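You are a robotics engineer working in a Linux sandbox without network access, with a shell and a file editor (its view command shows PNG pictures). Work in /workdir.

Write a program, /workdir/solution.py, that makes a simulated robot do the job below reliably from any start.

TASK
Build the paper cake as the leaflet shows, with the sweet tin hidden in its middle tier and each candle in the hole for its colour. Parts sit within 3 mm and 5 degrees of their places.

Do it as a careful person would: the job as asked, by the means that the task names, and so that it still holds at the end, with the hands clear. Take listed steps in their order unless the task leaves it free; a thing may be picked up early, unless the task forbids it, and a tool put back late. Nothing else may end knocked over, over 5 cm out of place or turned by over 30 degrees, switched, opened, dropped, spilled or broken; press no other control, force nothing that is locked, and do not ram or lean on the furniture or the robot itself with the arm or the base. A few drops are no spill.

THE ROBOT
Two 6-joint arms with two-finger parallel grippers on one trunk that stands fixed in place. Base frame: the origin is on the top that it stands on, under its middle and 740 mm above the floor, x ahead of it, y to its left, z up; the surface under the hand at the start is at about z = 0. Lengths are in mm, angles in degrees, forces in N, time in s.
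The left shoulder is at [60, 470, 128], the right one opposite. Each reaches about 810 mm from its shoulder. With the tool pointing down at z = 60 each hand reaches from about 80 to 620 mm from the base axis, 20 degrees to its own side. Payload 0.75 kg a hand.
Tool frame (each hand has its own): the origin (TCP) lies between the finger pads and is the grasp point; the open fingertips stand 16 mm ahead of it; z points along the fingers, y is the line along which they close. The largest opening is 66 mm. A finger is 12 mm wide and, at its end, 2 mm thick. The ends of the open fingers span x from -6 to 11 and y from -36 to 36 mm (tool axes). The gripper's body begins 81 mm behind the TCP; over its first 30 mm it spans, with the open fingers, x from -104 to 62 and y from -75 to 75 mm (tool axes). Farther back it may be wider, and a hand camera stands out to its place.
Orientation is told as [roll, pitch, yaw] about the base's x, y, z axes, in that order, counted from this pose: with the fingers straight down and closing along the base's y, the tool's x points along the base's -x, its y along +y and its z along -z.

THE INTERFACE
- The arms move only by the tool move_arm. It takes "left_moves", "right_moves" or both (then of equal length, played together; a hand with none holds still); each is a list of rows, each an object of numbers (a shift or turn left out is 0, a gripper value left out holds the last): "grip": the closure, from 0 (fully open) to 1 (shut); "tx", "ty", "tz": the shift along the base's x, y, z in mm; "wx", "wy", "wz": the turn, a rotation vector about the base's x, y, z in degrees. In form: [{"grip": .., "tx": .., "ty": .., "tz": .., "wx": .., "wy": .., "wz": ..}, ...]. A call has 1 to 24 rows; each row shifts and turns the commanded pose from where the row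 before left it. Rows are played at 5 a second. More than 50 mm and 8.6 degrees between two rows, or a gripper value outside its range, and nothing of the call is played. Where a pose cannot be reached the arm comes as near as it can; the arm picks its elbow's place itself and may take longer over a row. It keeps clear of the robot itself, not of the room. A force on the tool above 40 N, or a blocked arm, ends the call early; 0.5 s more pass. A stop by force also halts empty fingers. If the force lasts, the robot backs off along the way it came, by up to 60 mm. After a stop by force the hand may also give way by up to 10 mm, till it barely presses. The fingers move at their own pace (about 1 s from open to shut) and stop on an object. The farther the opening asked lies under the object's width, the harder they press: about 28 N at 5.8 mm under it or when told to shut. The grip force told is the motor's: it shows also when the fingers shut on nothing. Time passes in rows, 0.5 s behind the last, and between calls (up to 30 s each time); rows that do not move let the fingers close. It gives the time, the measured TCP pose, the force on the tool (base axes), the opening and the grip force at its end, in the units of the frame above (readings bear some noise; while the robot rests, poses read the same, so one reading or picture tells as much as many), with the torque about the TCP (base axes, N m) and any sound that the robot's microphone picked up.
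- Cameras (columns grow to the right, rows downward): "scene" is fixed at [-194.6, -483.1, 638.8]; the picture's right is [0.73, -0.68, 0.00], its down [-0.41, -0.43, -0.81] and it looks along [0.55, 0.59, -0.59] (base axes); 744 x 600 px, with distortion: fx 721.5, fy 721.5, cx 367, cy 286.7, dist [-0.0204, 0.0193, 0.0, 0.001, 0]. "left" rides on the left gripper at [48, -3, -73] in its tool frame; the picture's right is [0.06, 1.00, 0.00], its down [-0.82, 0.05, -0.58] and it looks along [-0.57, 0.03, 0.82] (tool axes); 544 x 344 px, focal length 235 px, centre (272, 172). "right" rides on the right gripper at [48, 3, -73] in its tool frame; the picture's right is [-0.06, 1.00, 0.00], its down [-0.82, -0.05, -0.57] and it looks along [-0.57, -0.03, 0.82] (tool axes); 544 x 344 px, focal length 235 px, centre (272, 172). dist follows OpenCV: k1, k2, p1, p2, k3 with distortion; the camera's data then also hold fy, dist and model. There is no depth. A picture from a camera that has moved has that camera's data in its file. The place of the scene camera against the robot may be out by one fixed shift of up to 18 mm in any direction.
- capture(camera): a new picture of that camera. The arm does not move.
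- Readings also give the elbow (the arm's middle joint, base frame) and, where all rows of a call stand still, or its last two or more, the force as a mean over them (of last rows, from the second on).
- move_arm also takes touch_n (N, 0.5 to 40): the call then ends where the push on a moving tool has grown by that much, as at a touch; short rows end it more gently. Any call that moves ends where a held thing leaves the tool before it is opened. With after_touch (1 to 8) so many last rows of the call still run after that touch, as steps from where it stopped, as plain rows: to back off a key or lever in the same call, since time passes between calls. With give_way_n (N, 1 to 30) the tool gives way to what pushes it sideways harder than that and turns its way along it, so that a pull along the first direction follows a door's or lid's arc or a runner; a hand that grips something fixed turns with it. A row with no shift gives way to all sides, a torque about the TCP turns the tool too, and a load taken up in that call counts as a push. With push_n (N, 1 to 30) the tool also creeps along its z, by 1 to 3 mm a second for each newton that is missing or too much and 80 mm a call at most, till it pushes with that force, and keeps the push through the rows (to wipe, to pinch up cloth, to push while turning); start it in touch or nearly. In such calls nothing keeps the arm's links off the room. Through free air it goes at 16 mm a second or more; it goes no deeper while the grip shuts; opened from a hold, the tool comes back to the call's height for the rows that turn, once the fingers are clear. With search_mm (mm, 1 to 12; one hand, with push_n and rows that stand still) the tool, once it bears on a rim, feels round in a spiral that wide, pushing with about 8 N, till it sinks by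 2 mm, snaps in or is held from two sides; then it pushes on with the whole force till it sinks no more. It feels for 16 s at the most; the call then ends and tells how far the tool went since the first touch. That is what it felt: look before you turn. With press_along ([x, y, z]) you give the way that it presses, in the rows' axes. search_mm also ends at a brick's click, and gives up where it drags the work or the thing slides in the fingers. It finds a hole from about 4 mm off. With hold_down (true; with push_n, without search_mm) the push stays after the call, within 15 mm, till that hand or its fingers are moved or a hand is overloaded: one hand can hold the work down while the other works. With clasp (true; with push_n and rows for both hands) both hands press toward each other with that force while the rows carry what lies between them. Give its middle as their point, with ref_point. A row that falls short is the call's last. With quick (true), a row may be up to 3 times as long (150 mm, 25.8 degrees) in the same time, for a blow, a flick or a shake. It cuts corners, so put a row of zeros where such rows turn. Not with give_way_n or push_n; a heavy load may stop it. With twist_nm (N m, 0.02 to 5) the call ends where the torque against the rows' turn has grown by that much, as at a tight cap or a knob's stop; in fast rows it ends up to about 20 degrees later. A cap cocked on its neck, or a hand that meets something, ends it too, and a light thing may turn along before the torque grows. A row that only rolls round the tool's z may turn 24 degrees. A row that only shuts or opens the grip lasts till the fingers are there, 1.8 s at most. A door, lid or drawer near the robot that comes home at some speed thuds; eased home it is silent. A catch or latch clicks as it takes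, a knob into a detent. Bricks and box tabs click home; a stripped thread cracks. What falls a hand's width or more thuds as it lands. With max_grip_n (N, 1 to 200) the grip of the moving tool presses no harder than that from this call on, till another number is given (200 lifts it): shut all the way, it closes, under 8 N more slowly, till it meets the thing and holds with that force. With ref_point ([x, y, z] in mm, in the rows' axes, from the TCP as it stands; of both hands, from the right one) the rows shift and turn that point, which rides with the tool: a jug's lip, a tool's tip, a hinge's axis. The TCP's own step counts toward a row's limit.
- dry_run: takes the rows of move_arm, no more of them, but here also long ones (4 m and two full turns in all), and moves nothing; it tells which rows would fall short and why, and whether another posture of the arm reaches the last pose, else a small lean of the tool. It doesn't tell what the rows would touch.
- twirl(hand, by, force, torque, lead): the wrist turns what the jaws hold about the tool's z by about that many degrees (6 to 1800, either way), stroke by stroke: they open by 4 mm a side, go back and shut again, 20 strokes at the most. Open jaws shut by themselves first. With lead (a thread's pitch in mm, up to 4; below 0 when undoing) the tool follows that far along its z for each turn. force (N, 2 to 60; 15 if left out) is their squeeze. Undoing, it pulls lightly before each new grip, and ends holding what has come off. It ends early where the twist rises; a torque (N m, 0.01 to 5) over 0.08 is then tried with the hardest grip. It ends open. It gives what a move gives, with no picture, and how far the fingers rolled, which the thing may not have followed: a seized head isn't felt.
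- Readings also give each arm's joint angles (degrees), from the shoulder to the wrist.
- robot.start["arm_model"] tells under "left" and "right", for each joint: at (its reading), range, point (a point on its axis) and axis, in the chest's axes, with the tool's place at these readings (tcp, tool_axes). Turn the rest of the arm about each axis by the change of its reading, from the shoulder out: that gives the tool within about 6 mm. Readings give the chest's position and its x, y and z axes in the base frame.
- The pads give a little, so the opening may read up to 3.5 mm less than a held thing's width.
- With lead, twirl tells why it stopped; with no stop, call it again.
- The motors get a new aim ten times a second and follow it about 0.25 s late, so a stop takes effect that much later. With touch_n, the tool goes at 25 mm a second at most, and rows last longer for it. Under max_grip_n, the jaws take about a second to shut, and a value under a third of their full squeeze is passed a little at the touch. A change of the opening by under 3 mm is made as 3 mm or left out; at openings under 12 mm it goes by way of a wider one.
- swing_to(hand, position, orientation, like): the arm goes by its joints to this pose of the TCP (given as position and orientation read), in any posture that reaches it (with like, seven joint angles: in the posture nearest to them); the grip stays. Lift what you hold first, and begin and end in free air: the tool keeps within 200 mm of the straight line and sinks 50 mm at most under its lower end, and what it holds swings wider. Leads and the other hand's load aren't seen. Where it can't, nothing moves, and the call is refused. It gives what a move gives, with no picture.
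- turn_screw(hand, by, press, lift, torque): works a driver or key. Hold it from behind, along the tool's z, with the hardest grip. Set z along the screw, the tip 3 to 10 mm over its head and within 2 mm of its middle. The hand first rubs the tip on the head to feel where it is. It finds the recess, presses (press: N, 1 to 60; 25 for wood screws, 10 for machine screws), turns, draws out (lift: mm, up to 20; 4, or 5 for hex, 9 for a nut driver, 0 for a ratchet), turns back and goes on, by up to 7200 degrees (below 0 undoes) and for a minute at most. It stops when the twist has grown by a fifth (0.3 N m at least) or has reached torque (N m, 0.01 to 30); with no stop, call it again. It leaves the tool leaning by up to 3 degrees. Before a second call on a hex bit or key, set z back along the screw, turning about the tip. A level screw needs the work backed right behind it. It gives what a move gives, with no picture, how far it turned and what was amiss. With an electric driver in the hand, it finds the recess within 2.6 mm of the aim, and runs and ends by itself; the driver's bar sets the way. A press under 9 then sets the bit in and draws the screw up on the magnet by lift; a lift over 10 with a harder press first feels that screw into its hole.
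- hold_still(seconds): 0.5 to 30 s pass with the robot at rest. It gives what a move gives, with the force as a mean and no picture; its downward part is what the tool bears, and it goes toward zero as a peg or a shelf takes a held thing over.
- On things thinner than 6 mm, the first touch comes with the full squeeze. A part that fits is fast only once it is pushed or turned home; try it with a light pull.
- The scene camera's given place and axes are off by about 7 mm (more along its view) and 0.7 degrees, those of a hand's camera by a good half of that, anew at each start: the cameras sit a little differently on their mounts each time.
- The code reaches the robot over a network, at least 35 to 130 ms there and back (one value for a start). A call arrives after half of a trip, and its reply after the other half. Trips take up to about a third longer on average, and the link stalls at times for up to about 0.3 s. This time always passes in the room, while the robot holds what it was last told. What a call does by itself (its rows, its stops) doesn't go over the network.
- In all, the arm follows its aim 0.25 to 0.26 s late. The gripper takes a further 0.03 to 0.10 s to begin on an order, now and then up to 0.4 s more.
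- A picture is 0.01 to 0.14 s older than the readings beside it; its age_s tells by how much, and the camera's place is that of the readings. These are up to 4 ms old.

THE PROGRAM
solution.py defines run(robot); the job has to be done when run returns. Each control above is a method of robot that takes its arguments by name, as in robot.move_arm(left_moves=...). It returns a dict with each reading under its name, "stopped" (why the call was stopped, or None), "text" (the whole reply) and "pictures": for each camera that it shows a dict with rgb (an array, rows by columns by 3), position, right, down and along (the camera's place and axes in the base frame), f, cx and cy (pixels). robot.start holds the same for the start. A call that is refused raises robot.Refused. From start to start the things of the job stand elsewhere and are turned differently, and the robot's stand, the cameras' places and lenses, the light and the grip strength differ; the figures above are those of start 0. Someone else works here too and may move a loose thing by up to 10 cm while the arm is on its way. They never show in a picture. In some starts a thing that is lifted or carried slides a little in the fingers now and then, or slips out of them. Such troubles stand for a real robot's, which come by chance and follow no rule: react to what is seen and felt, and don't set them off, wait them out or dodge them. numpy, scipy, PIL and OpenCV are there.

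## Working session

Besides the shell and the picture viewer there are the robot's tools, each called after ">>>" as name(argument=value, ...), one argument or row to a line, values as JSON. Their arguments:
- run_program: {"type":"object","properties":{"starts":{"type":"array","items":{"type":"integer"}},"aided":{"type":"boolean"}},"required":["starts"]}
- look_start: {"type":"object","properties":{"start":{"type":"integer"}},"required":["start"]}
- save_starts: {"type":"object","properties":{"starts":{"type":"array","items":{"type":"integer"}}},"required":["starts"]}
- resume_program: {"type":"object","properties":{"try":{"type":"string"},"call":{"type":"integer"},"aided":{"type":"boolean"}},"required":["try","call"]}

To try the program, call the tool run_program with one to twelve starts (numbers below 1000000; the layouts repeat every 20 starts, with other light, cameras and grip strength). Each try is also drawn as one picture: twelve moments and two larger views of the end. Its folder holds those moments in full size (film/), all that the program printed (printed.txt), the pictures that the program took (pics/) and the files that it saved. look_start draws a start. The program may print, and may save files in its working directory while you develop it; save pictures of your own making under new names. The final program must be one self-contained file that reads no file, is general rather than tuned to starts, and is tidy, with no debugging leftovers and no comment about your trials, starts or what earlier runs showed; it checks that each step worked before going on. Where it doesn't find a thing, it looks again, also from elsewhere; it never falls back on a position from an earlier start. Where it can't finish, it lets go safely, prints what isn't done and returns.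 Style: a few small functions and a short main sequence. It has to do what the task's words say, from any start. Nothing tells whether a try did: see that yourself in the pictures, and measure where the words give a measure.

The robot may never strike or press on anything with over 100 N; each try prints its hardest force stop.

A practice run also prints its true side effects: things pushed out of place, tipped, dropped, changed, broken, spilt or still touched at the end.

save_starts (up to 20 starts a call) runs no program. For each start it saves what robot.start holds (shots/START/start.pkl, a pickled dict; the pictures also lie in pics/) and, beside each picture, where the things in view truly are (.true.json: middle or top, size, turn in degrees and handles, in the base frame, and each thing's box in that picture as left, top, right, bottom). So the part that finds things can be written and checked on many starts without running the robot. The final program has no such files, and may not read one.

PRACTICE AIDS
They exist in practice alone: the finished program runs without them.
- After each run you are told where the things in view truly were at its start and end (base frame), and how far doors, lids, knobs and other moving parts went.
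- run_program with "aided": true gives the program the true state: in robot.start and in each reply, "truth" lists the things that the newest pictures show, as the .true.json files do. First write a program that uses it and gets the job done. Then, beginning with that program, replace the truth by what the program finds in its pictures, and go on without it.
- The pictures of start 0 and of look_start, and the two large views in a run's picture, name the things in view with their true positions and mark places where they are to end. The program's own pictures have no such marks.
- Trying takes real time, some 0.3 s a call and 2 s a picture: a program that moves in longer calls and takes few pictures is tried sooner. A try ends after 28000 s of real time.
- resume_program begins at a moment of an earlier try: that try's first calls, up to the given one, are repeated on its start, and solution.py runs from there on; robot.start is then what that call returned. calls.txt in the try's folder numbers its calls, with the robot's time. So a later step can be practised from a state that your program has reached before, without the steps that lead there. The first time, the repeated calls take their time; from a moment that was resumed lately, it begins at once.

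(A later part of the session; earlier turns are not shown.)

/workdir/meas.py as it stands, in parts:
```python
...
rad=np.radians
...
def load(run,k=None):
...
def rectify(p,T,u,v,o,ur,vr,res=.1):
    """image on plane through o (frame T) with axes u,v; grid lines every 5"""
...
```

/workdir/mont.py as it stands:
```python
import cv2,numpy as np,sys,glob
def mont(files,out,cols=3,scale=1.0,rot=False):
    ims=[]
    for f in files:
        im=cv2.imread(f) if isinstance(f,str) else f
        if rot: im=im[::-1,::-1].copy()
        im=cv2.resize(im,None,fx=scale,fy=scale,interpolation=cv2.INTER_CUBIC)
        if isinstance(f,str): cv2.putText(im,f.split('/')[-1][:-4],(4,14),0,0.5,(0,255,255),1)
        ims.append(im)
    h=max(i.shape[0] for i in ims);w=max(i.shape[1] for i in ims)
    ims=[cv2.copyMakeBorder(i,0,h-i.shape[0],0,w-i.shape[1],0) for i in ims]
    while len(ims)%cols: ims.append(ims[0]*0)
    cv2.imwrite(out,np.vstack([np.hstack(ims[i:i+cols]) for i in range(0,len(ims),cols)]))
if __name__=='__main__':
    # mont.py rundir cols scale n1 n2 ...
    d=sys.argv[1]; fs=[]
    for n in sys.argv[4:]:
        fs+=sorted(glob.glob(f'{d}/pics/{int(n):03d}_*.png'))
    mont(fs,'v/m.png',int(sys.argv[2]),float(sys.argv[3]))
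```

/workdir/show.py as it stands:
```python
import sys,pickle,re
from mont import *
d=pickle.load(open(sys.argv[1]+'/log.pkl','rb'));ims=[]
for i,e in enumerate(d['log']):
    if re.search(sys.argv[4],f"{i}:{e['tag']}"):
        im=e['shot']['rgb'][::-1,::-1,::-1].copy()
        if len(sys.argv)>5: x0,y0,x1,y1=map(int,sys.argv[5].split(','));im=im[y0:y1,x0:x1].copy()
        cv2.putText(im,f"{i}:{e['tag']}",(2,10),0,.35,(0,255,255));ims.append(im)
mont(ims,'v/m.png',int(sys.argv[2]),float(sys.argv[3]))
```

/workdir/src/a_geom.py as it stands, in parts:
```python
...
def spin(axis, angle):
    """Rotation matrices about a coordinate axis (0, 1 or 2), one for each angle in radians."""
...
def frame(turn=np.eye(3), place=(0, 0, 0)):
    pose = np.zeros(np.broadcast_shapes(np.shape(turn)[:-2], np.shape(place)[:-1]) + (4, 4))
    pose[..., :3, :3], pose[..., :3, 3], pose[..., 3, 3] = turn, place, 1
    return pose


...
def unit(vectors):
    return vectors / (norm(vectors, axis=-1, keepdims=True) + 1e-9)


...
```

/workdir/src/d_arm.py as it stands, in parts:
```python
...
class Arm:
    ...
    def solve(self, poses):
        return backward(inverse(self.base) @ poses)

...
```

>>> run_program(
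  starts=[0,1,2,3,4,5,6,7,8,9],
  aided=true,
)

```text
start 0: the program ran to its end; ended at 240 s after 87 calls; force stops 0; side effects: none; picture: runs/006_start0/film.png
truly, at the start (base frame, mm): paper cake base middle [400.0, 44.0, 34.0], turned -95.0 degrees; middle tier drum middle [430.0, 247.0, 29.0], turned -95.0 degrees; sweet tin middle [418.0, 389.0, 17.0], turned 56.0 degrees; tier lid middle [296.0, 258.0, 20.0], turned -95.0 degrees; top tier middle [307.0, 374.0, 27.0], turned -95.0 degrees; star topper middle [445.0, -308.0, 45.0], turned -91.0 degrees; red paper candle middle [447.0, -200.0, 46.0], turned -91.0 degrees; orange paper candle middle [361.0, -252.0, 46.0], turned -91.0 degrees; yellow paper candle middle [363.0, -144.0, 46.0], turned -91.0 degrees; green paper candle middle [446.0, -254.0, 46.0], turned -91.0 degrees; blue paper candle middle [360.0, -306.0, 46.0], turned -91.0 degrees; purple paper candle middle [448.0, -146.0, 46.0], turned -91.0 degrees; pink paper candle middle [362.0, -198.0, 46.0], turned -91.0 degrees; paper rose middle [189.0, -86.0, 12.0], turned -24.0 degrees; paper rose middle [251.0, -151.0, 21.0], turned -65.0 degrees; paper rose middle [332.0, -314.0, 20.0], turned -19.0 degrees
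truly, at the end (base frame, mm): paper cake base middle [400.0, 44.0, 34.0], turned -95.0 degrees; middle tier drum middle [430.0, 247.0, 29.0], turned -95.0 degrees; sweet tin middle [418.0, 389.0, 17.0], turned 56.0 degrees; tier lid middle [296.0, 258.0, 20.0], turned -95.0 degrees; top tier middle [307.0, 374.0, 27.0], turned -95.0 degrees; star topper middle [445.0, -308.0, 45.0], turned -91.0 degrees; red paper candle middle [447.0, -200.0, 46.0], turned -91.0 degrees; orange paper candle middle [361.0, -252.0, 46.0], turned -91.0 degrees; yellow paper candle middle [363.0, -144.0, 46.0], turned -91.0 degrees; green paper candle middle [446.0, -254.0, 46.0], turned -91.0 degrees; blue paper candle middle [360.0, -306.0, 46.0], turned -91.0 degrees; purple paper candle middle [448.0, -146.0, 46.0], turned -91.0 degrees; pink paper candle middle [362.0, -198.0, 46.0], turned -91.0 degrees; paper rose middle [189.0, -86.0, 12.0], turned -24.0 degrees; paper rose middle [251.0, -151.0, 21.0], turned -65.0 degrees; paper rose middle [332.0, -314.0, 20.0], turned -19.0 degrees
cake [395.28  47.77   0.  ] [400.  44.   0.] chi [1.92 3.49 1.95 1.97 2.54 3.88 4.53 0.78 5.79 1.17 1.46 1.18 1.23 1.17 2.02 2.98 0.44 1.04]
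[-0.02 -0.39 -0.12  1.05  2.57  0.46  0.15 -0.04  0.    2.24 -2.97  5.03  0.21  0.39 -0.   -0.07  1.61  0.07]
[-0.67  0.05  0.25  3.49  0.03  3.39 -0.18  0.04  0.03  5.37 -0.22 -4.78  0.27 -0.06 -0.    0.07 -1.61  0.81]

start 1: the program ran to its end; ended at 230 s after 90 calls; force stops 0; side effects: none; picture: runs/006_start1/film.png
truly, at the start (base frame, mm): paper cake base middle [356.0, 44.0, 34.0], turned -112.0 degrees; middle tier drum middle [433.0, 253.0, 29.0], turned -90.0 degrees; sweet tin middle [466.0, 389.0, 17.0], turned 158.0 degrees; tier lid middle [299.0, 253.0, 20.0], turned -90.0 degrees; top tier middle [300.0, 370.0, 27.0], turned -90.0 degrees; star topper middle [452.0, -307.0, 45.0], turned -92.0 degrees; red paper candle middle [456.0, -199.0, 46.0], turned -92.0 degrees; orange paper candle middle [369.0, -250.0, 46.0], turned -92.0 degrees; yellow paper candle middle [372.0, -142.0, 46.0], turned -92.0 degrees; green paper candle middle [454.0, -253.0, 46.0], turned -92.0 degrees; blue paper candle middle [367.0, -304.0, 46.0], turned -92.0 degrees; purple paper candle middle [457.0, -145.0, 46.0], turned -92.0 degrees; pink paper candle middle [371.0, -196.0, 46.0], turned -92.0 degrees; paper rose middle [195.0, -80.0, 12.0], turned -84.0 degrees; paper rose middle [286.0, -193.0, 23.0], turned -92.0 degrees; paper rose middle [211.0, -170.0, 12.0], turned -176.0 degrees
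truly, at the end (base frame, mm): paper cake base middle [356.0, 44.0, 34.0], turned -112.0 degrees; middle tier drum middle [433.0, 253.0, 29.0], turned -90.0 degrees; sweet tin middle [466.0, 389.0, 17.0], turned 158.0 degrees; tier lid middle [299.0, 253.0, 20.0], turned -90.0 degrees; top tier middle [300.0, 370.0, 27.0], turned -90.0 degrees; star topper middle [452.0, -307.0, 45.0], turned -92.0 degrees; red paper candle middle [456.0, -199.0, 46.0], turned -92.0 degrees; orange paper candle middle [369.0, -250.0, 46.0], turned -92.0 degrees; yellow paper candle middle [372.0, -142.0, 46.0], turned -92.0 degrees; green paper candle middle [454.0, -253.0, 46.0], turned -92.0 degrees; blue paper candle middle [367.0, -304.0, 46.0], turned -92.0 degrees; purple paper candle middle [457.0, -145.0, 46.0], turned -92.0 degrees; pink paper candle middle [371.0, -196.0, 46.0], turned -92.0 degrees; paper rose middle [195.0, -80.0, 12.0], turned -84.0 degrees; paper rose middle [286.0, -193.0, 23.0], turned -92.0 degrees; paper rose middle [211.0, -170.0, 12.0], turned -176.0 degrees
cake [357.66  37.42   0.  ] [356.  44.   0.] chi [1.1  1.76 1.74 1.15 1.11 2.39 0.88 1.18 3.62 0.91 1.72 0.81 1.72 0.6  1.98 1.88 1.44 0.75]
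[ 0.47  0.21 -0.62 -3.47 -0.84  1.23 -0.09 -0.5   0.01 -4.11  0.23 -2.91 -0.23  0.03  0.    0.05 -0.17 -0.52]
[ 0.07  0.17  0.09 -2.89  1.05  0.81  0.04 -0.14  0.01 -1.46 -3.84  5.38 -0.33 -0.18  0.   -0.05  0.17 -0.06]

start 2: the program ran to its end; ended at 255 s after 92 calls; force stops 0; side effects: none; picture: runs/006_start2/film.png
truly, at the start (base frame, mm): paper cake base middle [388.0, 43.0, 34.0], turned -106.0 degrees; middle tier drum middle [427.0, 267.0, 29.0], turned 98.0 degrees; sweet tin middle [422.0, 376.0, 17.0], turned 83.0 degrees; tier lid middle [286.0, 270.0, 20.0], turned -88.0 degrees; top tier middle [301.0, 398.0, 27.0], turned -50.0 degrees; star topper middle [461.0, -307.0, 45.0], turned -87.0 degrees; red paper candle middle [455.0, -199.0, 46.0], turned -87.0 degrees; orange paper candle middle [373.0, -258.0, 46.0], turned -87.0 degrees; yellow paper candle middle [367.0, -150.0, 46.0], turned -87.0 degrees; green paper candle middle [458.0, -253.0, 46.0], turned -87.0 degrees; blue paper candle middle [376.0, -312.0, 46.0], turned -87.0 degrees; purple paper candle middle [452.0, -145.0, 46.0], turned -87.0 degrees; pink paper candle middle [370.0, -204.0, 46.0], turned -87.0 degrees; paper rose middle [249.0, -110.0, 11.0], turned 81.0 degrees; paper rose middle [206.0, -98.0, 12.0], turned -178.0 degrees; paper rose middle [265.0, -325.0, 21.0], turned -144.0 degrees
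truly, at the end (base frame, mm): paper cake base middle [388.0, 43.0, 34.0], turned -106.0 degrees; middle tier drum middle [427.0, 267.0, 29.0], turned 98.0 degrees; sweet tin middle [422.0, 376.0, 17.0], turned 83.0 degrees; tier lid middle [286.0, 270.0, 20.0], turned -88.0 degrees; top tier middle [301.0, 398.0, 27.0], turned -50.0 degrees; star topper middle [461.0, -307.0, 45.0], turned -87.0 degrees; red paper candle middle [455.0, -199.0, 46.0], turned -87.0 degrees; orange paper candle middle [373.0, -258.0, 46.0], turned -87.0 degrees; yellow paper candle middle [367.0, -150.0, 46.0], turned -87.0 degrees; green paper candle middle [458.0, -253.0, 46.0], turned -87.0 degrees; blue paper candle middle [376.0, -312.0, 46.0], turned -87.0 degrees; purple paper candle middle [452.0, -145.0, 46.0], turned -87.0 degrees; pink paper candle middle [370.0, -204.0, 46.0], turned -87.0 degrees; paper rose middle [249.0, -110.0, 11.0], turned 81.0 degrees; paper rose middle [206.0, -98.0, 12.0], turned -178.0 degrees; paper rose middle [265.0, -325.0, 21.0], turned -144.0 degrees
cake [387.35  44.99   0.  ] [388.  43.   0.] chi [1.31 1.53 4.11 0.81 1.54 1.56 1.28 1.52 1.2  0.89 0.81 1.16 1.03 0.84 1.39 1.1  0.99 1.23]
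[-0.36  0.42  0.05  1.61  0.3   0.56 -0.21 -0.11  0.01 -4.69  0.59  7.13  0.04 -0.4  -0.   -0.09 -0.35  0.38]
[-0.54  0.31  0.23  2.06 -0.43  0.57 -0.31  0.09  0.01  1.89 -3.65 -0.85  0.2  -0.39 -0.    0.09  0.35 -0.  ]

start 3: the program ran to its end; ended at 234 s after 85 calls; force stops 0; side effects: none; picture: runs/006_start3/film.png
truly, at the start (base frame, mm): paper cake base middle [347.0, 33.0, 34.0], turned -84.0 degrees; middle tier drum middle [430.0, 264.0, 29.0], turned -93.0 degrees; sweet tin middle [431.0, 374.0, 17.0], turned -169.0 degrees; tier lid middle [297.0, 271.0, 20.0], turned -93.0 degrees; top tier middle [304.0, 388.0, 27.0], turned -93.0 degrees; star topper middle [454.0, -316.0, 45.0], turned -97.0 degrees; red paper candle middle [467.0, -209.0, 46.0], turned -97.0 degrees; orange paper candle middle [376.0, -253.0, 46.0], turned -97.0 degrees; yellow paper candle middle [389.0, -145.0, 46.0], turned -97.0 degrees; green paper candle middle [460.0, -263.0, 46.0], turned -97.0 degrees; blue paper candle middle [370.0, -306.0, 46.0], turned -97.0 degrees; pink paper candle middle [382.0, -199.0, 46.0], turned -97.0 degrees; paper rose middle [279.0, -118.0, 20.0], turned -25.0 degrees; paper rose middle [199.0, -91.0, 12.0], turned 170.0 degrees; paper rose middle [269.0, -345.0, 12.0], turned -171.0 degrees; paper rose middle [231.0, -194.0, 13.0], turned -96.0 degrees
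truly, at the end (base frame, mm): paper cake base middle [347.0, 33.0, 34.0], turned -84.0 degrees; middle tier drum middle [430.0, 264.0, 29.0], turned -93.0 degrees; sweet tin middle [431.0, 374.0, 17.0], turned -169.0 degrees; tier lid middle [297.0, 271.0, 20.0], turned -93.0 degrees; top tier middle [304.0, 388.0, 27.0], turned -93.0 degrees; star topper middle [454.0, -316.0, 45.0], turned -97.0 degrees; red paper candle middle [467.0, -209.0, 46.0], turned -97.0 degrees; orange paper candle middle [376.0, -253.0, 46.0], turned -97.0 degrees; yellow paper candle middle [389.0, -145.0, 46.0], turned -97.0 degrees; green paper candle middle [460.0, -263.0, 46.0], turned -97.0 degrees; blue paper candle middle [370.0, -306.0, 46.0], turned -97.0 degrees; purple paper candle middle [473.0, -155.0, 46.0], turned -97.0 degrees; pink paper candle middle [382.0, -199.0, 46.0], turned -97.0 degrees; paper rose middle [279.0, -118.0, 20.0], turned -25.0 degrees; paper rose middle [199.0, -91.0, 12.0], turned 170.0 degrees; paper rose middle [269.0, -345.0, 12.0], turned -171.0 degrees
cake [343.07  34.03   0.  ] [347.  33.   0.] chi [3.57 1.39 4.32 1.71 1.85 1.84 3.23 1.86 1.25 1.72 1.62 0.93 1.17 1.43 1.32 1.   1.32 1.32]
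[ 0.64  0.65  0.15 -0.91  1.67 -0.7  -0.14 -0.01 -0.01 -3.47 -0.99 -0.96 -0.07 -0.6   0.    0.06  0.77  0.7 ]
[ 0.04 -0.5   0.24  0.95  0.05  0.05 -0.15 -0.1   0.    2.88  1.09 -0.21 -0.    0.32  0.   -0.06 -0.77  0.34]

start 4: the program ran to its end; ended at 235 s after 90 calls; force stops 0; side effects: none; picture: runs/006_start4/film.png
truly, at the start (base frame, mm): paper cake base middle [304.0, 50.0, 34.0], turned 175.0 degrees; middle tier drum middle [433.0, 252.0, 29.0], turned -87.0 degrees; sweet tin middle [411.0, 374.0, 17.0], turned -141.0 degrees; tier lid middle [299.0, 245.0, 20.0], turned -87.0 degrees; top tier middle [330.0, 364.0, 27.0], turned 133.0 degrees; star topper middle [450.0, -296.0, 45.0], turned -90.0 degrees; red paper candle middle [450.0, -188.0, 46.0], turned -90.0 degrees; orange paper candle middle [365.0, -242.0, 46.0], turned -90.0 degrees; yellow paper candle middle [365.0, -134.0, 46.0], turned -90.0 degrees; green paper candle middle [450.0, -242.0, 46.0], turned -90.0 degrees; blue paper candle middle [365.0, -296.0, 46.0], turned -90.0 degrees; purple paper candle middle [450.0, -134.0, 46.0], turned -90.0 degrees; pink paper candle middle [365.0, -188.0, 46.0], turned -90.0 degrees; paper rose middle [298.0, -351.0, 13.0], turned -176.0 degrees; paper rose middle [191.0, -193.0, 12.0], turned -178.0 degrees; paper rose middle [193.0, -132.0, 12.0], turned -101.0 degrees
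truly, at the end (base frame, mm): paper cake base middle [304.0, 50.0, 34.0], turned 175.0 degrees; middle tier drum middle [433.0, 252.0, 29.0], turned -87.0 degrees; sweet tin middle [411.0, 374.0, 17.0], turned -141.0 degrees; tier lid middle [299.0, 245.0, 20.0], turned -87.0 degrees; top tier middle [330.0, 364.0, 27.0], turned 133.0 degrees; star topper middle [450.0, -296.0, 45.0], turned -90.0 degrees; red paper candle middle [450.0, -188.0, 46.0], turned -90.0 degrees; orange paper candle middle [365.0, -242.0, 46.0], turned -90.0 degrees; yellow paper candle middle [365.0, -134.0, 46.0], turned -90.0 degrees; green paper candle middle [450.0, -242.0, 46.0], turned -90.0 degrees; blue paper candle middle [365.0, -296.0, 46.0], turned -90.0 degrees; purple paper candle middle [450.0, -134.0, 46.0], turned -90.0 degrees; pink paper candle middle [365.0, -188.0, 46.0], turned -90.0 degrees; paper rose middle [298.0, -351.0, 13.0], turned -176.0 degrees; paper rose middle [191.0, -193.0, 12.0], turned -178.0 degrees; paper rose middle [193.0, -132.0, 12.0], turned -101.0 degrees
cake [299.58  47.85   0.  ] [304.  50.   0.] chi [ 2.75  1.5   2.38  2.54  1.52  8.53  1.78 30.68  1.03  1.22  1.02  1.94  1.62  1.56  1.    1.95  2.31]
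[ 2.25 -0.3  -0.47 -5.25  3.34  1.01 -0.23 -0.24  0.01 -0.32  5.77 -2.5  -0.4   0.31  0.    0.38  0.77 -0.79]
[ 1.78  0.59 -0.02 -3.87 -0.31  0.55  0.04 -0.11  0.01 -5.31 -0.08  7.23 -0.39 -0.65  0.   -0.38 -0.77  0.28]

start 5: the program ran to its end; ended at 258 s after 91 calls; force stops 0; side effects: none; picture: runs/006_start5/film.png
truly, at the start (base frame, mm): paper cake base middle [324.0, -21.0, 34.0], turned -87.0 degrees; middle tier drum middle [373.0, 202.0, 29.0], turned -103.0 degrees; sweet tin middle [387.0, 294.0, 17.0], turned -125.0 degrees; tier lid middle [242.0, 232.0, 20.0], turned -103.0 degrees; top tier middle [270.0, 346.0, 27.0], turned -103.0 degrees; star topper middle [423.0, -346.0, 45.0], turned -85.0 degrees; red paper candle middle [413.0, -239.0, 46.0], turned -85.0 degrees; orange paper candle middle [333.0, -300.0, 46.0], turned -85.0 degrees; yellow paper candle middle [323.0, -193.0, 46.0], turned -85.0 degrees; green paper candle middle [418.0, -292.0, 46.0], turned -85.0 degrees; blue paper candle middle [338.0, -354.0, 46.0], turned -85.0 degrees; purple paper candle middle [408.0, -185.0, 46.0], turned -85.0 degrees; pink paper candle middle [328.0, -246.0, 46.0], turned -85.0 degrees; paper rose middle [136.0, -169.0, 12.0], turned 25.0 degrees; paper rose middle [216.0, -261.0, 20.0], turned 128.0 degrees; paper rose middle [248.0, -308.0, 23.0], turned -85.0 degrees
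truly, at the end (base frame, mm): paper cake base middle [324.0, -21.0, 34.0], turned -87.0 degrees; middle tier drum middle [373.0, 202.0, 29.0], turned -103.0 degrees; sweet tin middle [387.0, 294.0, 17.0], turned -125.0 degrees; tier lid middle [242.0, 232.0, 20.0], turned -103.0 degrees; top tier middle [270.0, 346.0, 27.0], turned -103.0 degrees; star topper middle [423.0, -346.0, 45.0], turned -85.0 degrees; red paper candle middle [413.0, -239.0, 46.0], turned -85.0 degrees; orange paper candle middle [333.0, -300.0, 46.0], turned -85.0 degrees; yellow paper candle middle [323.0, -193.0, 46.0], turned -85.0 degrees; green paper candle middle [418.0, -292.0, 46.0], turned -85.0 degrees; blue paper candle middle [338.0, -354.0, 46.0], turned -85.0 degrees; purple paper candle middle [408.0, -185.0, 46.0], turned -85.0 degrees; pink paper candle middle [328.0, -246.0, 46.0], turned -85.0 degrees; paper rose middle [136.0, -169.0, 12.0], turned 25.0 degrees; paper rose middle [216.0, -261.0, 20.0], turned 128.0 degrees; paper rose middle [248.0, -308.0, 23.0], turned -85.0 degrees
cake [318.17 -21.03   0.  ] [324. -21.   0.] chi [1.38 2.65 1.54 1.17 1.78 1.81 1.39 0.79 1.16 4.07 1.56 1.17 0.67 2.12 1.8  2.07 2.26 1.21]
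[-1.04  0.25  0.53  2.77  0.82  2.43 -0.45 -0.11  0.02  3.41  1.28 -3.93  0.22 -0.56 -0.   -0.05 -1.45  0.7 ]
[ 0.49 -0.22  0.08 -1.38  1.32 -0.53  0.    0.1  -0.01 -3.17 -2.67  0.4  -0.2   0.18  0.    0.05  1.45  0.45]

start 6: the program ran to its end; ended at 237 s after 86 calls; force stops 0; side effects: none; picture: runs/006_start6/film.png
truly, at the start (base frame, mm): paper cake base middle [407.0, 45.0, 34.0], turned -98.0 degrees; middle tier drum middle [433.0, 253.0, 29.0], turned -90.0 degrees; sweet tin middle [398.0, 389.0, 17.0], turned 135.0 degrees; tier lid middle [299.0, 253.0, 20.0], turned -90.0 degrees; top tier middle [300.0, 370.0, 27.0], turned -90.0 degrees; star topper middle [442.0, -311.0, 45.0], turned -94.0 degrees; red paper candle middle [449.0, -203.0, 46.0], turned -94.0 degrees; orange paper candle middle [361.0, -252.0, 46.0], turned -94.0 degrees; yellow paper candle middle [368.0, -144.0, 46.0], turned -94.0 degrees; green paper candle middle [446.0, -257.0, 46.0], turned -94.0 degrees; blue paper candle middle [357.0, -306.0, 46.0], turned -94.0 degrees; purple paper candle middle [452.0, -149.0, 46.0], turned -94.0 degrees; pink paper candle middle [364.0, -198.0, 46.0], turned -94.0 degrees; paper rose middle [247.0, -82.0, 13.0], turned -180.0 degrees; paper rose middle [253.0, -175.0, 19.0], turned -24.0 degrees; paper rose middle [191.0, -184.0, 12.0], turned -88.0 degrees
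truly, at the end (base frame, mm): paper cake base middle [407.0, 45.0, 34.0], turned -98.0 degrees; middle tier drum middle [433.0, 253.0, 29.0], turned -90.0 degrees; sweet tin middle [398.0, 389.0, 17.0], turned 135.0 degrees; tier lid middle [299.0, 253.0, 20.0], turned -90.0 degrees; top tier middle [300.0, 370.0, 27.0], turned -90.0 degrees; star topper middle [442.0, -311.0, 45.0], turned -94.0 degrees; red paper candle middle [449.0, -203.0, 46.0], turned -94.0 degrees; orange paper candle middle [361.0, -252.0, 46.0], turned -94.0 degrees; yellow paper candle middle [368.0, -144.0, 46.0], turned -94.0 degrees; green paper candle middle [446.0, -257.0, 46.0], turned -94.0 degrees; blue paper candle middle [357.0, -306.0, 46.0], turned -94.0 degrees; purple paper candle middle [452.0, -149.0, 46.0], turned -94.0 degrees; pink paper candle middle [364.0, -198.0, 46.0], turned -94.0 degrees; paper rose middle [247.0, -82.0, 13.0], turned -180.0 degrees; paper rose middle [253.0, -175.0, 19.0], turned -24.0 degrees; paper rose middle [191.0, -184.0, 12.0], turned -88.0 degrees
cake [412.01  46.13   0.  ] [407.  45.   0.] chi [1.03 0.79 0.86 1.51 1.09 1.67 1.58 1.18 0.58 2.51 2.16 1.08 1.28 1.5  1.34 1.2  1.1  1.14]
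[ 0.42  0.28 -0.73 -0.85 -0.24  2.51  0.1   0.19  0.03  2.11 -1.51  0.25  0.03 -0.02  0.    0.07  0.48 -0.85]
[ 0.36 -0.21 -0.07 -0.34 -1.98  1.92  0.09 -0.55  0.02 -0.35 -4.25 -2.66 -0.08  0.21  0.   -0.07 -0.48  0.29]

start 7: the program ran to its end; ended at 247 s after 89 calls; force stops 0; side effects: none; picture: runs/006_start7/film.png
truly, at the start (base frame, mm): paper cake base middle [381.0, 33.0, 34.0], turned 82.0 degrees; middle tier drum middle [433.0, 239.0, 29.0], turned -84.0 degrees; sweet tin middle [439.0, 370.0, 17.0], turned 16.0 degrees; tier lid middle [288.0, 249.0, 20.0], turned -96.0 degrees; top tier middle [301.0, 365.0, 27.0], turned -96.0 degrees; star topper middle [439.0, -315.0, 45.0], turned -95.0 degrees; red paper candle middle [449.0, -208.0, 46.0], turned -95.0 degrees; orange paper candle middle [359.0, -254.0, 46.0], turned -95.0 degrees; yellow paper candle middle [369.0, -146.0, 46.0], turned -95.0 degrees; green paper candle middle [444.0, -262.0, 46.0], turned -95.0 degrees; blue paper candle middle [354.0, -307.0, 46.0], turned -95.0 degrees; purple paper candle middle [454.0, -154.0, 46.0], turned -95.0 degrees; pink paper candle middle [364.0, -200.0, 46.0], turned -95.0 degrees; paper rose middle [181.0, -122.0, 12.0], turned -99.0 degrees; paper rose middle [228.0, -132.0, 11.0], turned -100.0 degrees; paper rose middle [336.0, -204.0, 20.0], turned -108.0 degrees
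truly, at the end (base frame, mm): paper cake base middle [381.0, 33.0, 34.0], turned 82.0 degrees; middle tier drum middle [433.0, 239.0, 29.0], turned -84.0 degrees; sweet tin middle [439.0, 370.0, 17.0], turned 16.0 degrees; tier lid middle [288.0, 249.0, 20.0], turned -96.0 degrees; top tier middle [301.0, 365.0, 27.0], turned -96.0 degrees; star topper middle [439.0, -315.0, 45.0], turned -95.0 degrees; red paper candle middle [449.0, -208.0, 46.0], turned -95.0 degrees; orange paper candle middle [359.0, -254.0, 46.0], turned -95.0 degrees; yellow paper candle middle [369.0, -146.0, 46.0], turned -95.0 degrees; green paper candle middle [444.0, -262.0, 46.0], turned -95.0 degrees; blue paper candle middle [354.0, -307.0, 46.0], turned -95.0 degrees; purple paper candle middle [454.0, -154.0, 46.0], turned -95.0 degrees; pink paper candle middle [364.0, -200.0, 46.0], turned -95.0 degrees; paper rose middle [181.0, -122.0, 12.0], turned -99.0 degrees; paper rose middle [228.0, -132.0, 11.0], turned -100.0 degrees; paper rose middle [336.0, -204.0, 20.0], turned -108.0 degrees
cake [380.51  36.18   0.  ] [381.  33.   0.] chi [2.25 0.88 1.26 1.01 2.24 1.29 2.   1.92 1.69 1.38 0.98 1.46 1.49 1.12 2.02 1.17 0.94 1.47]
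[ 0.47 -0.18  0.32  0.02  0.79 -0.91 -0.25  0.27 -0.01 -6.61 -0.66  7.04  0.05 -0.03  0.    0.1  -0.01  0.45]
[ 0.53  0.37  0.35  0.09 -2.05  1.65  0.47 -0.15  0.02  7.16  1.28 -0.93 -0.23 -0.57  0.   -0.1   0.01  1.  ]

start 8: the program ran to its end; ended at 252 s after 91 calls; force stops 0; side effects: none; picture: runs/006_start8/film.png
truly, at the start (base frame, mm): paper cake base middle [344.0, 50.0, 34.0], turned -4.0 degrees; middle tier drum middle [420.0, 245.0, 29.0], turned -97.0 degrees; sweet tin middle [451.0, 336.0, 17.0], turned 171.0 degrees; tier lid middle [287.0, 263.0, 20.0], turned -97.0 degrees; top tier middle [303.0, 378.0, 27.0], turned -97.0 degrees; star topper middle [450.0, -296.0, 45.0], turned -90.0 degrees; red paper candle middle [450.0, -188.0, 46.0], turned -90.0 degrees; orange paper candle middle [365.0, -242.0, 46.0], turned -90.0 degrees; yellow paper candle middle [365.0, -134.0, 46.0], turned -90.0 degrees; green paper candle middle [450.0, -242.0, 46.0], turned -90.0 degrees; blue paper candle middle [365.0, -296.0, 46.0], turned -90.0 degrees; purple paper candle middle [450.0, -134.0, 46.0], turned -90.0 degrees; pink paper candle middle [365.0, -188.0, 46.0], turned -90.0 degrees; paper rose middle [187.0, -157.0, 12.0], turned 164.0 degrees; paper rose middle [291.0, -344.0, 12.0], turned 23.0 degrees; paper rose middle [251.0, -180.0, 19.0], turned 25.0 degrees
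truly, at the end (base frame, mm): paper cake base middle [344.0, 50.0, 34.0], turned -4.0 degrees; middle tier drum middle [420.0, 245.0, 29.0], turned -97.0 degrees; sweet tin middle [451.0, 336.0, 17.0], turned 171.0 degrees; tier lid middle [287.0, 263.0, 20.0], turned -97.0 degrees; top tier middle [303.0, 378.0, 27.0], turned -97.0 degrees; star topper middle [450.0, -296.0, 45.0], turned -90.0 degrees; red paper candle middle [450.0, -188.0, 46.0], turned -90.0 degrees; orange paper candle middle [365.0, -242.0, 46.0], turned -90.0 degrees; yellow paper candle middle [365.0, -134.0, 46.0], turned -90.0 degrees; green paper candle middle [450.0, -242.0, 46.0], turned -90.0 degrees; blue paper candle middle [365.0, -296.0, 46.0], turned -90.0 degrees; purple paper candle middle [450.0, -134.0, 46.0], turned -90.0 degrees; pink paper candle middle [365.0, -188.0, 46.0], turned -90.0 degrees; paper rose middle [187.0, -157.0, 12.0], turned 164.0 degrees; paper rose middle [291.0, -344.0, 12.0], turned 23.0 degrees; paper rose middle [251.0, -180.0, 19.0], turned 25.0 degrees
cake [345.05  48.3    0.  ] [344.  50.   0.] chi [4.41 1.78 2.19 0.53 1.09 1.26 1.56 1.9  1.25 2.39 2.3  1.41 1.44 0.83 2.32 1.58 1.85 0.59]
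[-0.54  0.09  0.17  0.66 -1.43  3.44 -0.07  0.31  0.03  1.74  2.53 -0.47  0.07 -0.19 -0.   -0.1  -0.57  0.3 ]
[-0.55 -0.37 -0.04  0.35  1.03  1.41  0.17 -0.13  0.01  4.78 -3.01  3.77  0.12  0.52 -0.    0.1   0.57  0.3 ]

start 9: the program ran to its end; ended at 228 s after 86 calls; force stops 0; side effects: none; picture: runs/006_start9/film.png
truly, at the start (base frame, mm): paper cake base middle [324.0, -26.0, 34.0], turned -5.0 degrees; middle tier drum middle [383.0, 213.0, 29.0], turned -95.0 degrees; sweet tin middle [429.0, 404.0, 9.0], turned 56.0 degrees; tier lid middle [250.0, 226.0, 20.0], turned -95.0 degrees; top tier middle [262.0, 318.0, 27.0], turned -95.0 degrees; star topper middle [397.0, -360.0, 45.0], turned -91.0 degrees; red paper candle middle [399.0, -252.0, 46.0], turned -91.0 degrees; orange paper candle middle [313.0, -305.0, 46.0], turned -91.0 degrees; yellow paper candle middle [314.0, -197.0, 46.0], turned -91.0 degrees; green paper candle middle [398.0, -306.0, 46.0], turned -91.0 degrees; blue paper candle middle [312.0, -359.0, 46.0], turned -91.0 degrees; purple paper candle middle [399.0, -198.0, 46.0], turned -91.0 degrees; pink paper candle middle [314.0, -251.0, 46.0], turned -91.0 degrees; paper rose middle [135.0, -221.0, 12.0], turned 110.0 degrees; paper rose middle [146.0, -148.0, 12.0], turned 91.0 degrees; paper rose middle [286.0, -266.0, 20.0], turned 159.0 degrees
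truly, at the end (base frame, mm): paper cake base middle [324.0, -26.0, 34.0], turned -5.0 degrees; middle tier drum middle [383.0, 213.0, 29.0], turned -95.0 degrees; sweet tin middle [429.0, 404.0, 9.0], turned 56.0 degrees; tier lid middle [250.0, 226.0, 20.0], turned -95.0 degrees; star topper middle [397.0, -360.0, 45.0], turned -91.0 degrees; red paper candle middle [399.0, -252.0, 46.0], turned -91.0 degrees; orange paper candle middle [313.0, -305.0, 46.0], turned -91.0 degrees; yellow paper candle middle [314.0, -197.0, 46.0], turned -91.0 degrees; green paper candle middle [398.0, -306.0, 46.0], turned -91.0 degrees; blue paper candle middle [312.0, -359.0, 46.0], turned -91.0 degrees; purple paper candle middle [399.0, -198.0, 46.0], turned -91.0 degrees; pink paper candle middle [314.0, -251.0, 46.0], turned -91.0 degrees; paper rose middle [135.0, -221.0, 12.0], turned 110.0 degrees; paper rose middle [146.0, -148.0, 12.0], turned 91.0 degrees; paper rose middle [286.0, -266.0, 20.0], turned 159.0 degrees; paper rose middle [241.0, -384.0, 22.0], turned -169.0 degrees
cake [325.95 -25.77   0.  ] [324. -26.   0.] chi [2.45 2.59 1.7  1.93 1.23 1.11 3.21 1.62 1.37 1.45 1.36 1.29 1.08 0.88 1.62 0.98 1.3  1.51]
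[-1.91  0.1  -0.18  4.79 -1.79  2.24 -0.02 -0.4   0.02  1.41  0.89 -5.68  0.54 -0.19 -0.   -0.27 -2.36 -0.64]
[-0.89  0.14  0.14  1.11  0.57 -7.89  0.    0.03 -0.08  2.62  3.93 -2.99  0.06 -0.2  -0.    0.27  2.36  0.17]
```

```bash
cd /workdir && python show.py runs/006_start9 3 1 survey
```

```text
(no output)
```

View /workdir/v/m.png

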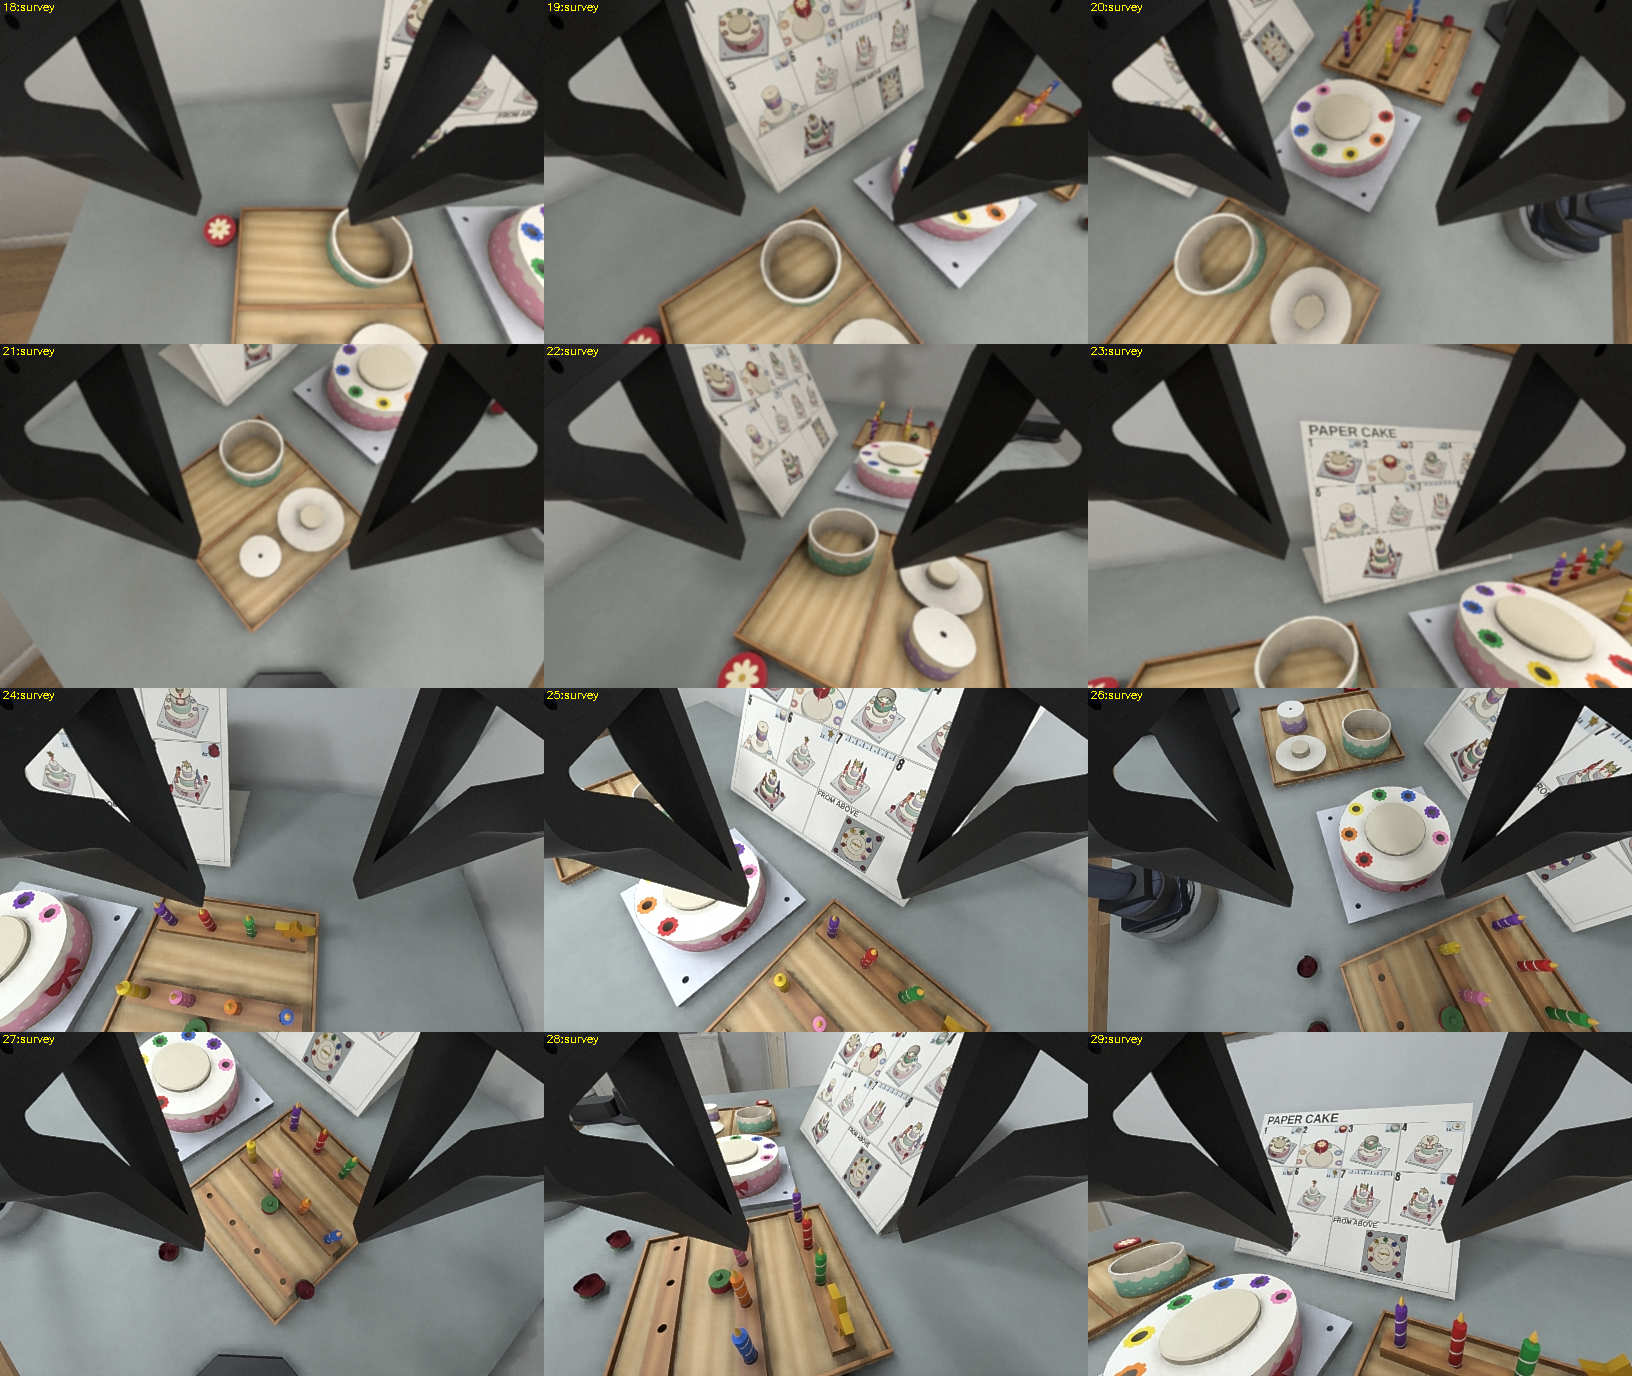

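```bash
cd /workdir && cat > t3.py <<'EOF'
from meas import *
d,A,P=load('runs/006_start9')
X,Y,Z=np.eye(3)
ims=[]
T=frame(spin(2,rad(-95+90)),[316,277,0]);ims.append(rectify(P[21],T,X,Y,[0,0,16],(-160,160),(-150,150),.5))
T=frame(spin(2,rad(-91+90)),[315,-278,0]);ims.append(rectify(P[27],T,X,Y,[0,0,18],(-160,160),(-150,150),.5))
ims.append(rectify(P[28],T,X,Y,[0,0,22],(-160,160),(-150,150),.5))
mont(ims,'v/m.png',3,1)
def ray(p,px):
    c=p.camera;u=(np.array([543,343])-px-p.centre)/p.focal;return c[:3,3],unit(c[:3,:3]@np.r_[u,1])
def tri(*obs):
    M=np.zeros((3,3));b=np.zeros(3)
    for i,x,y in obs:
        k=i-18;o,r=ray(P[i],np.array([x-544*(k%3),y-344*(k//3)]));Q=np.eye(3)-np.outer(r,r);M+=Q;b+=Q@o
    return np.linalg.solve(M,b)
print('left foot',tri((19,779,191),(21,226,404),(22,783,517),(23,1326,601)))
print('right foot',tri((24,230,865),(25,905,905),(27,359,1115),(28,881,1233),(29,1455,1299)))
print('top left',tri((23,1300,422),(29,1263,1108)))
print('pole',tri((20,1560,225),(26,1160,905)))
EOF
python t3.py
```

```text
left foot [502.01 167.12   5.97]
right foot [ 510.73 -250.85    4.04]
top left [649.61 170.85 269.45]
pole [-10.37   3.7   28.32]
```

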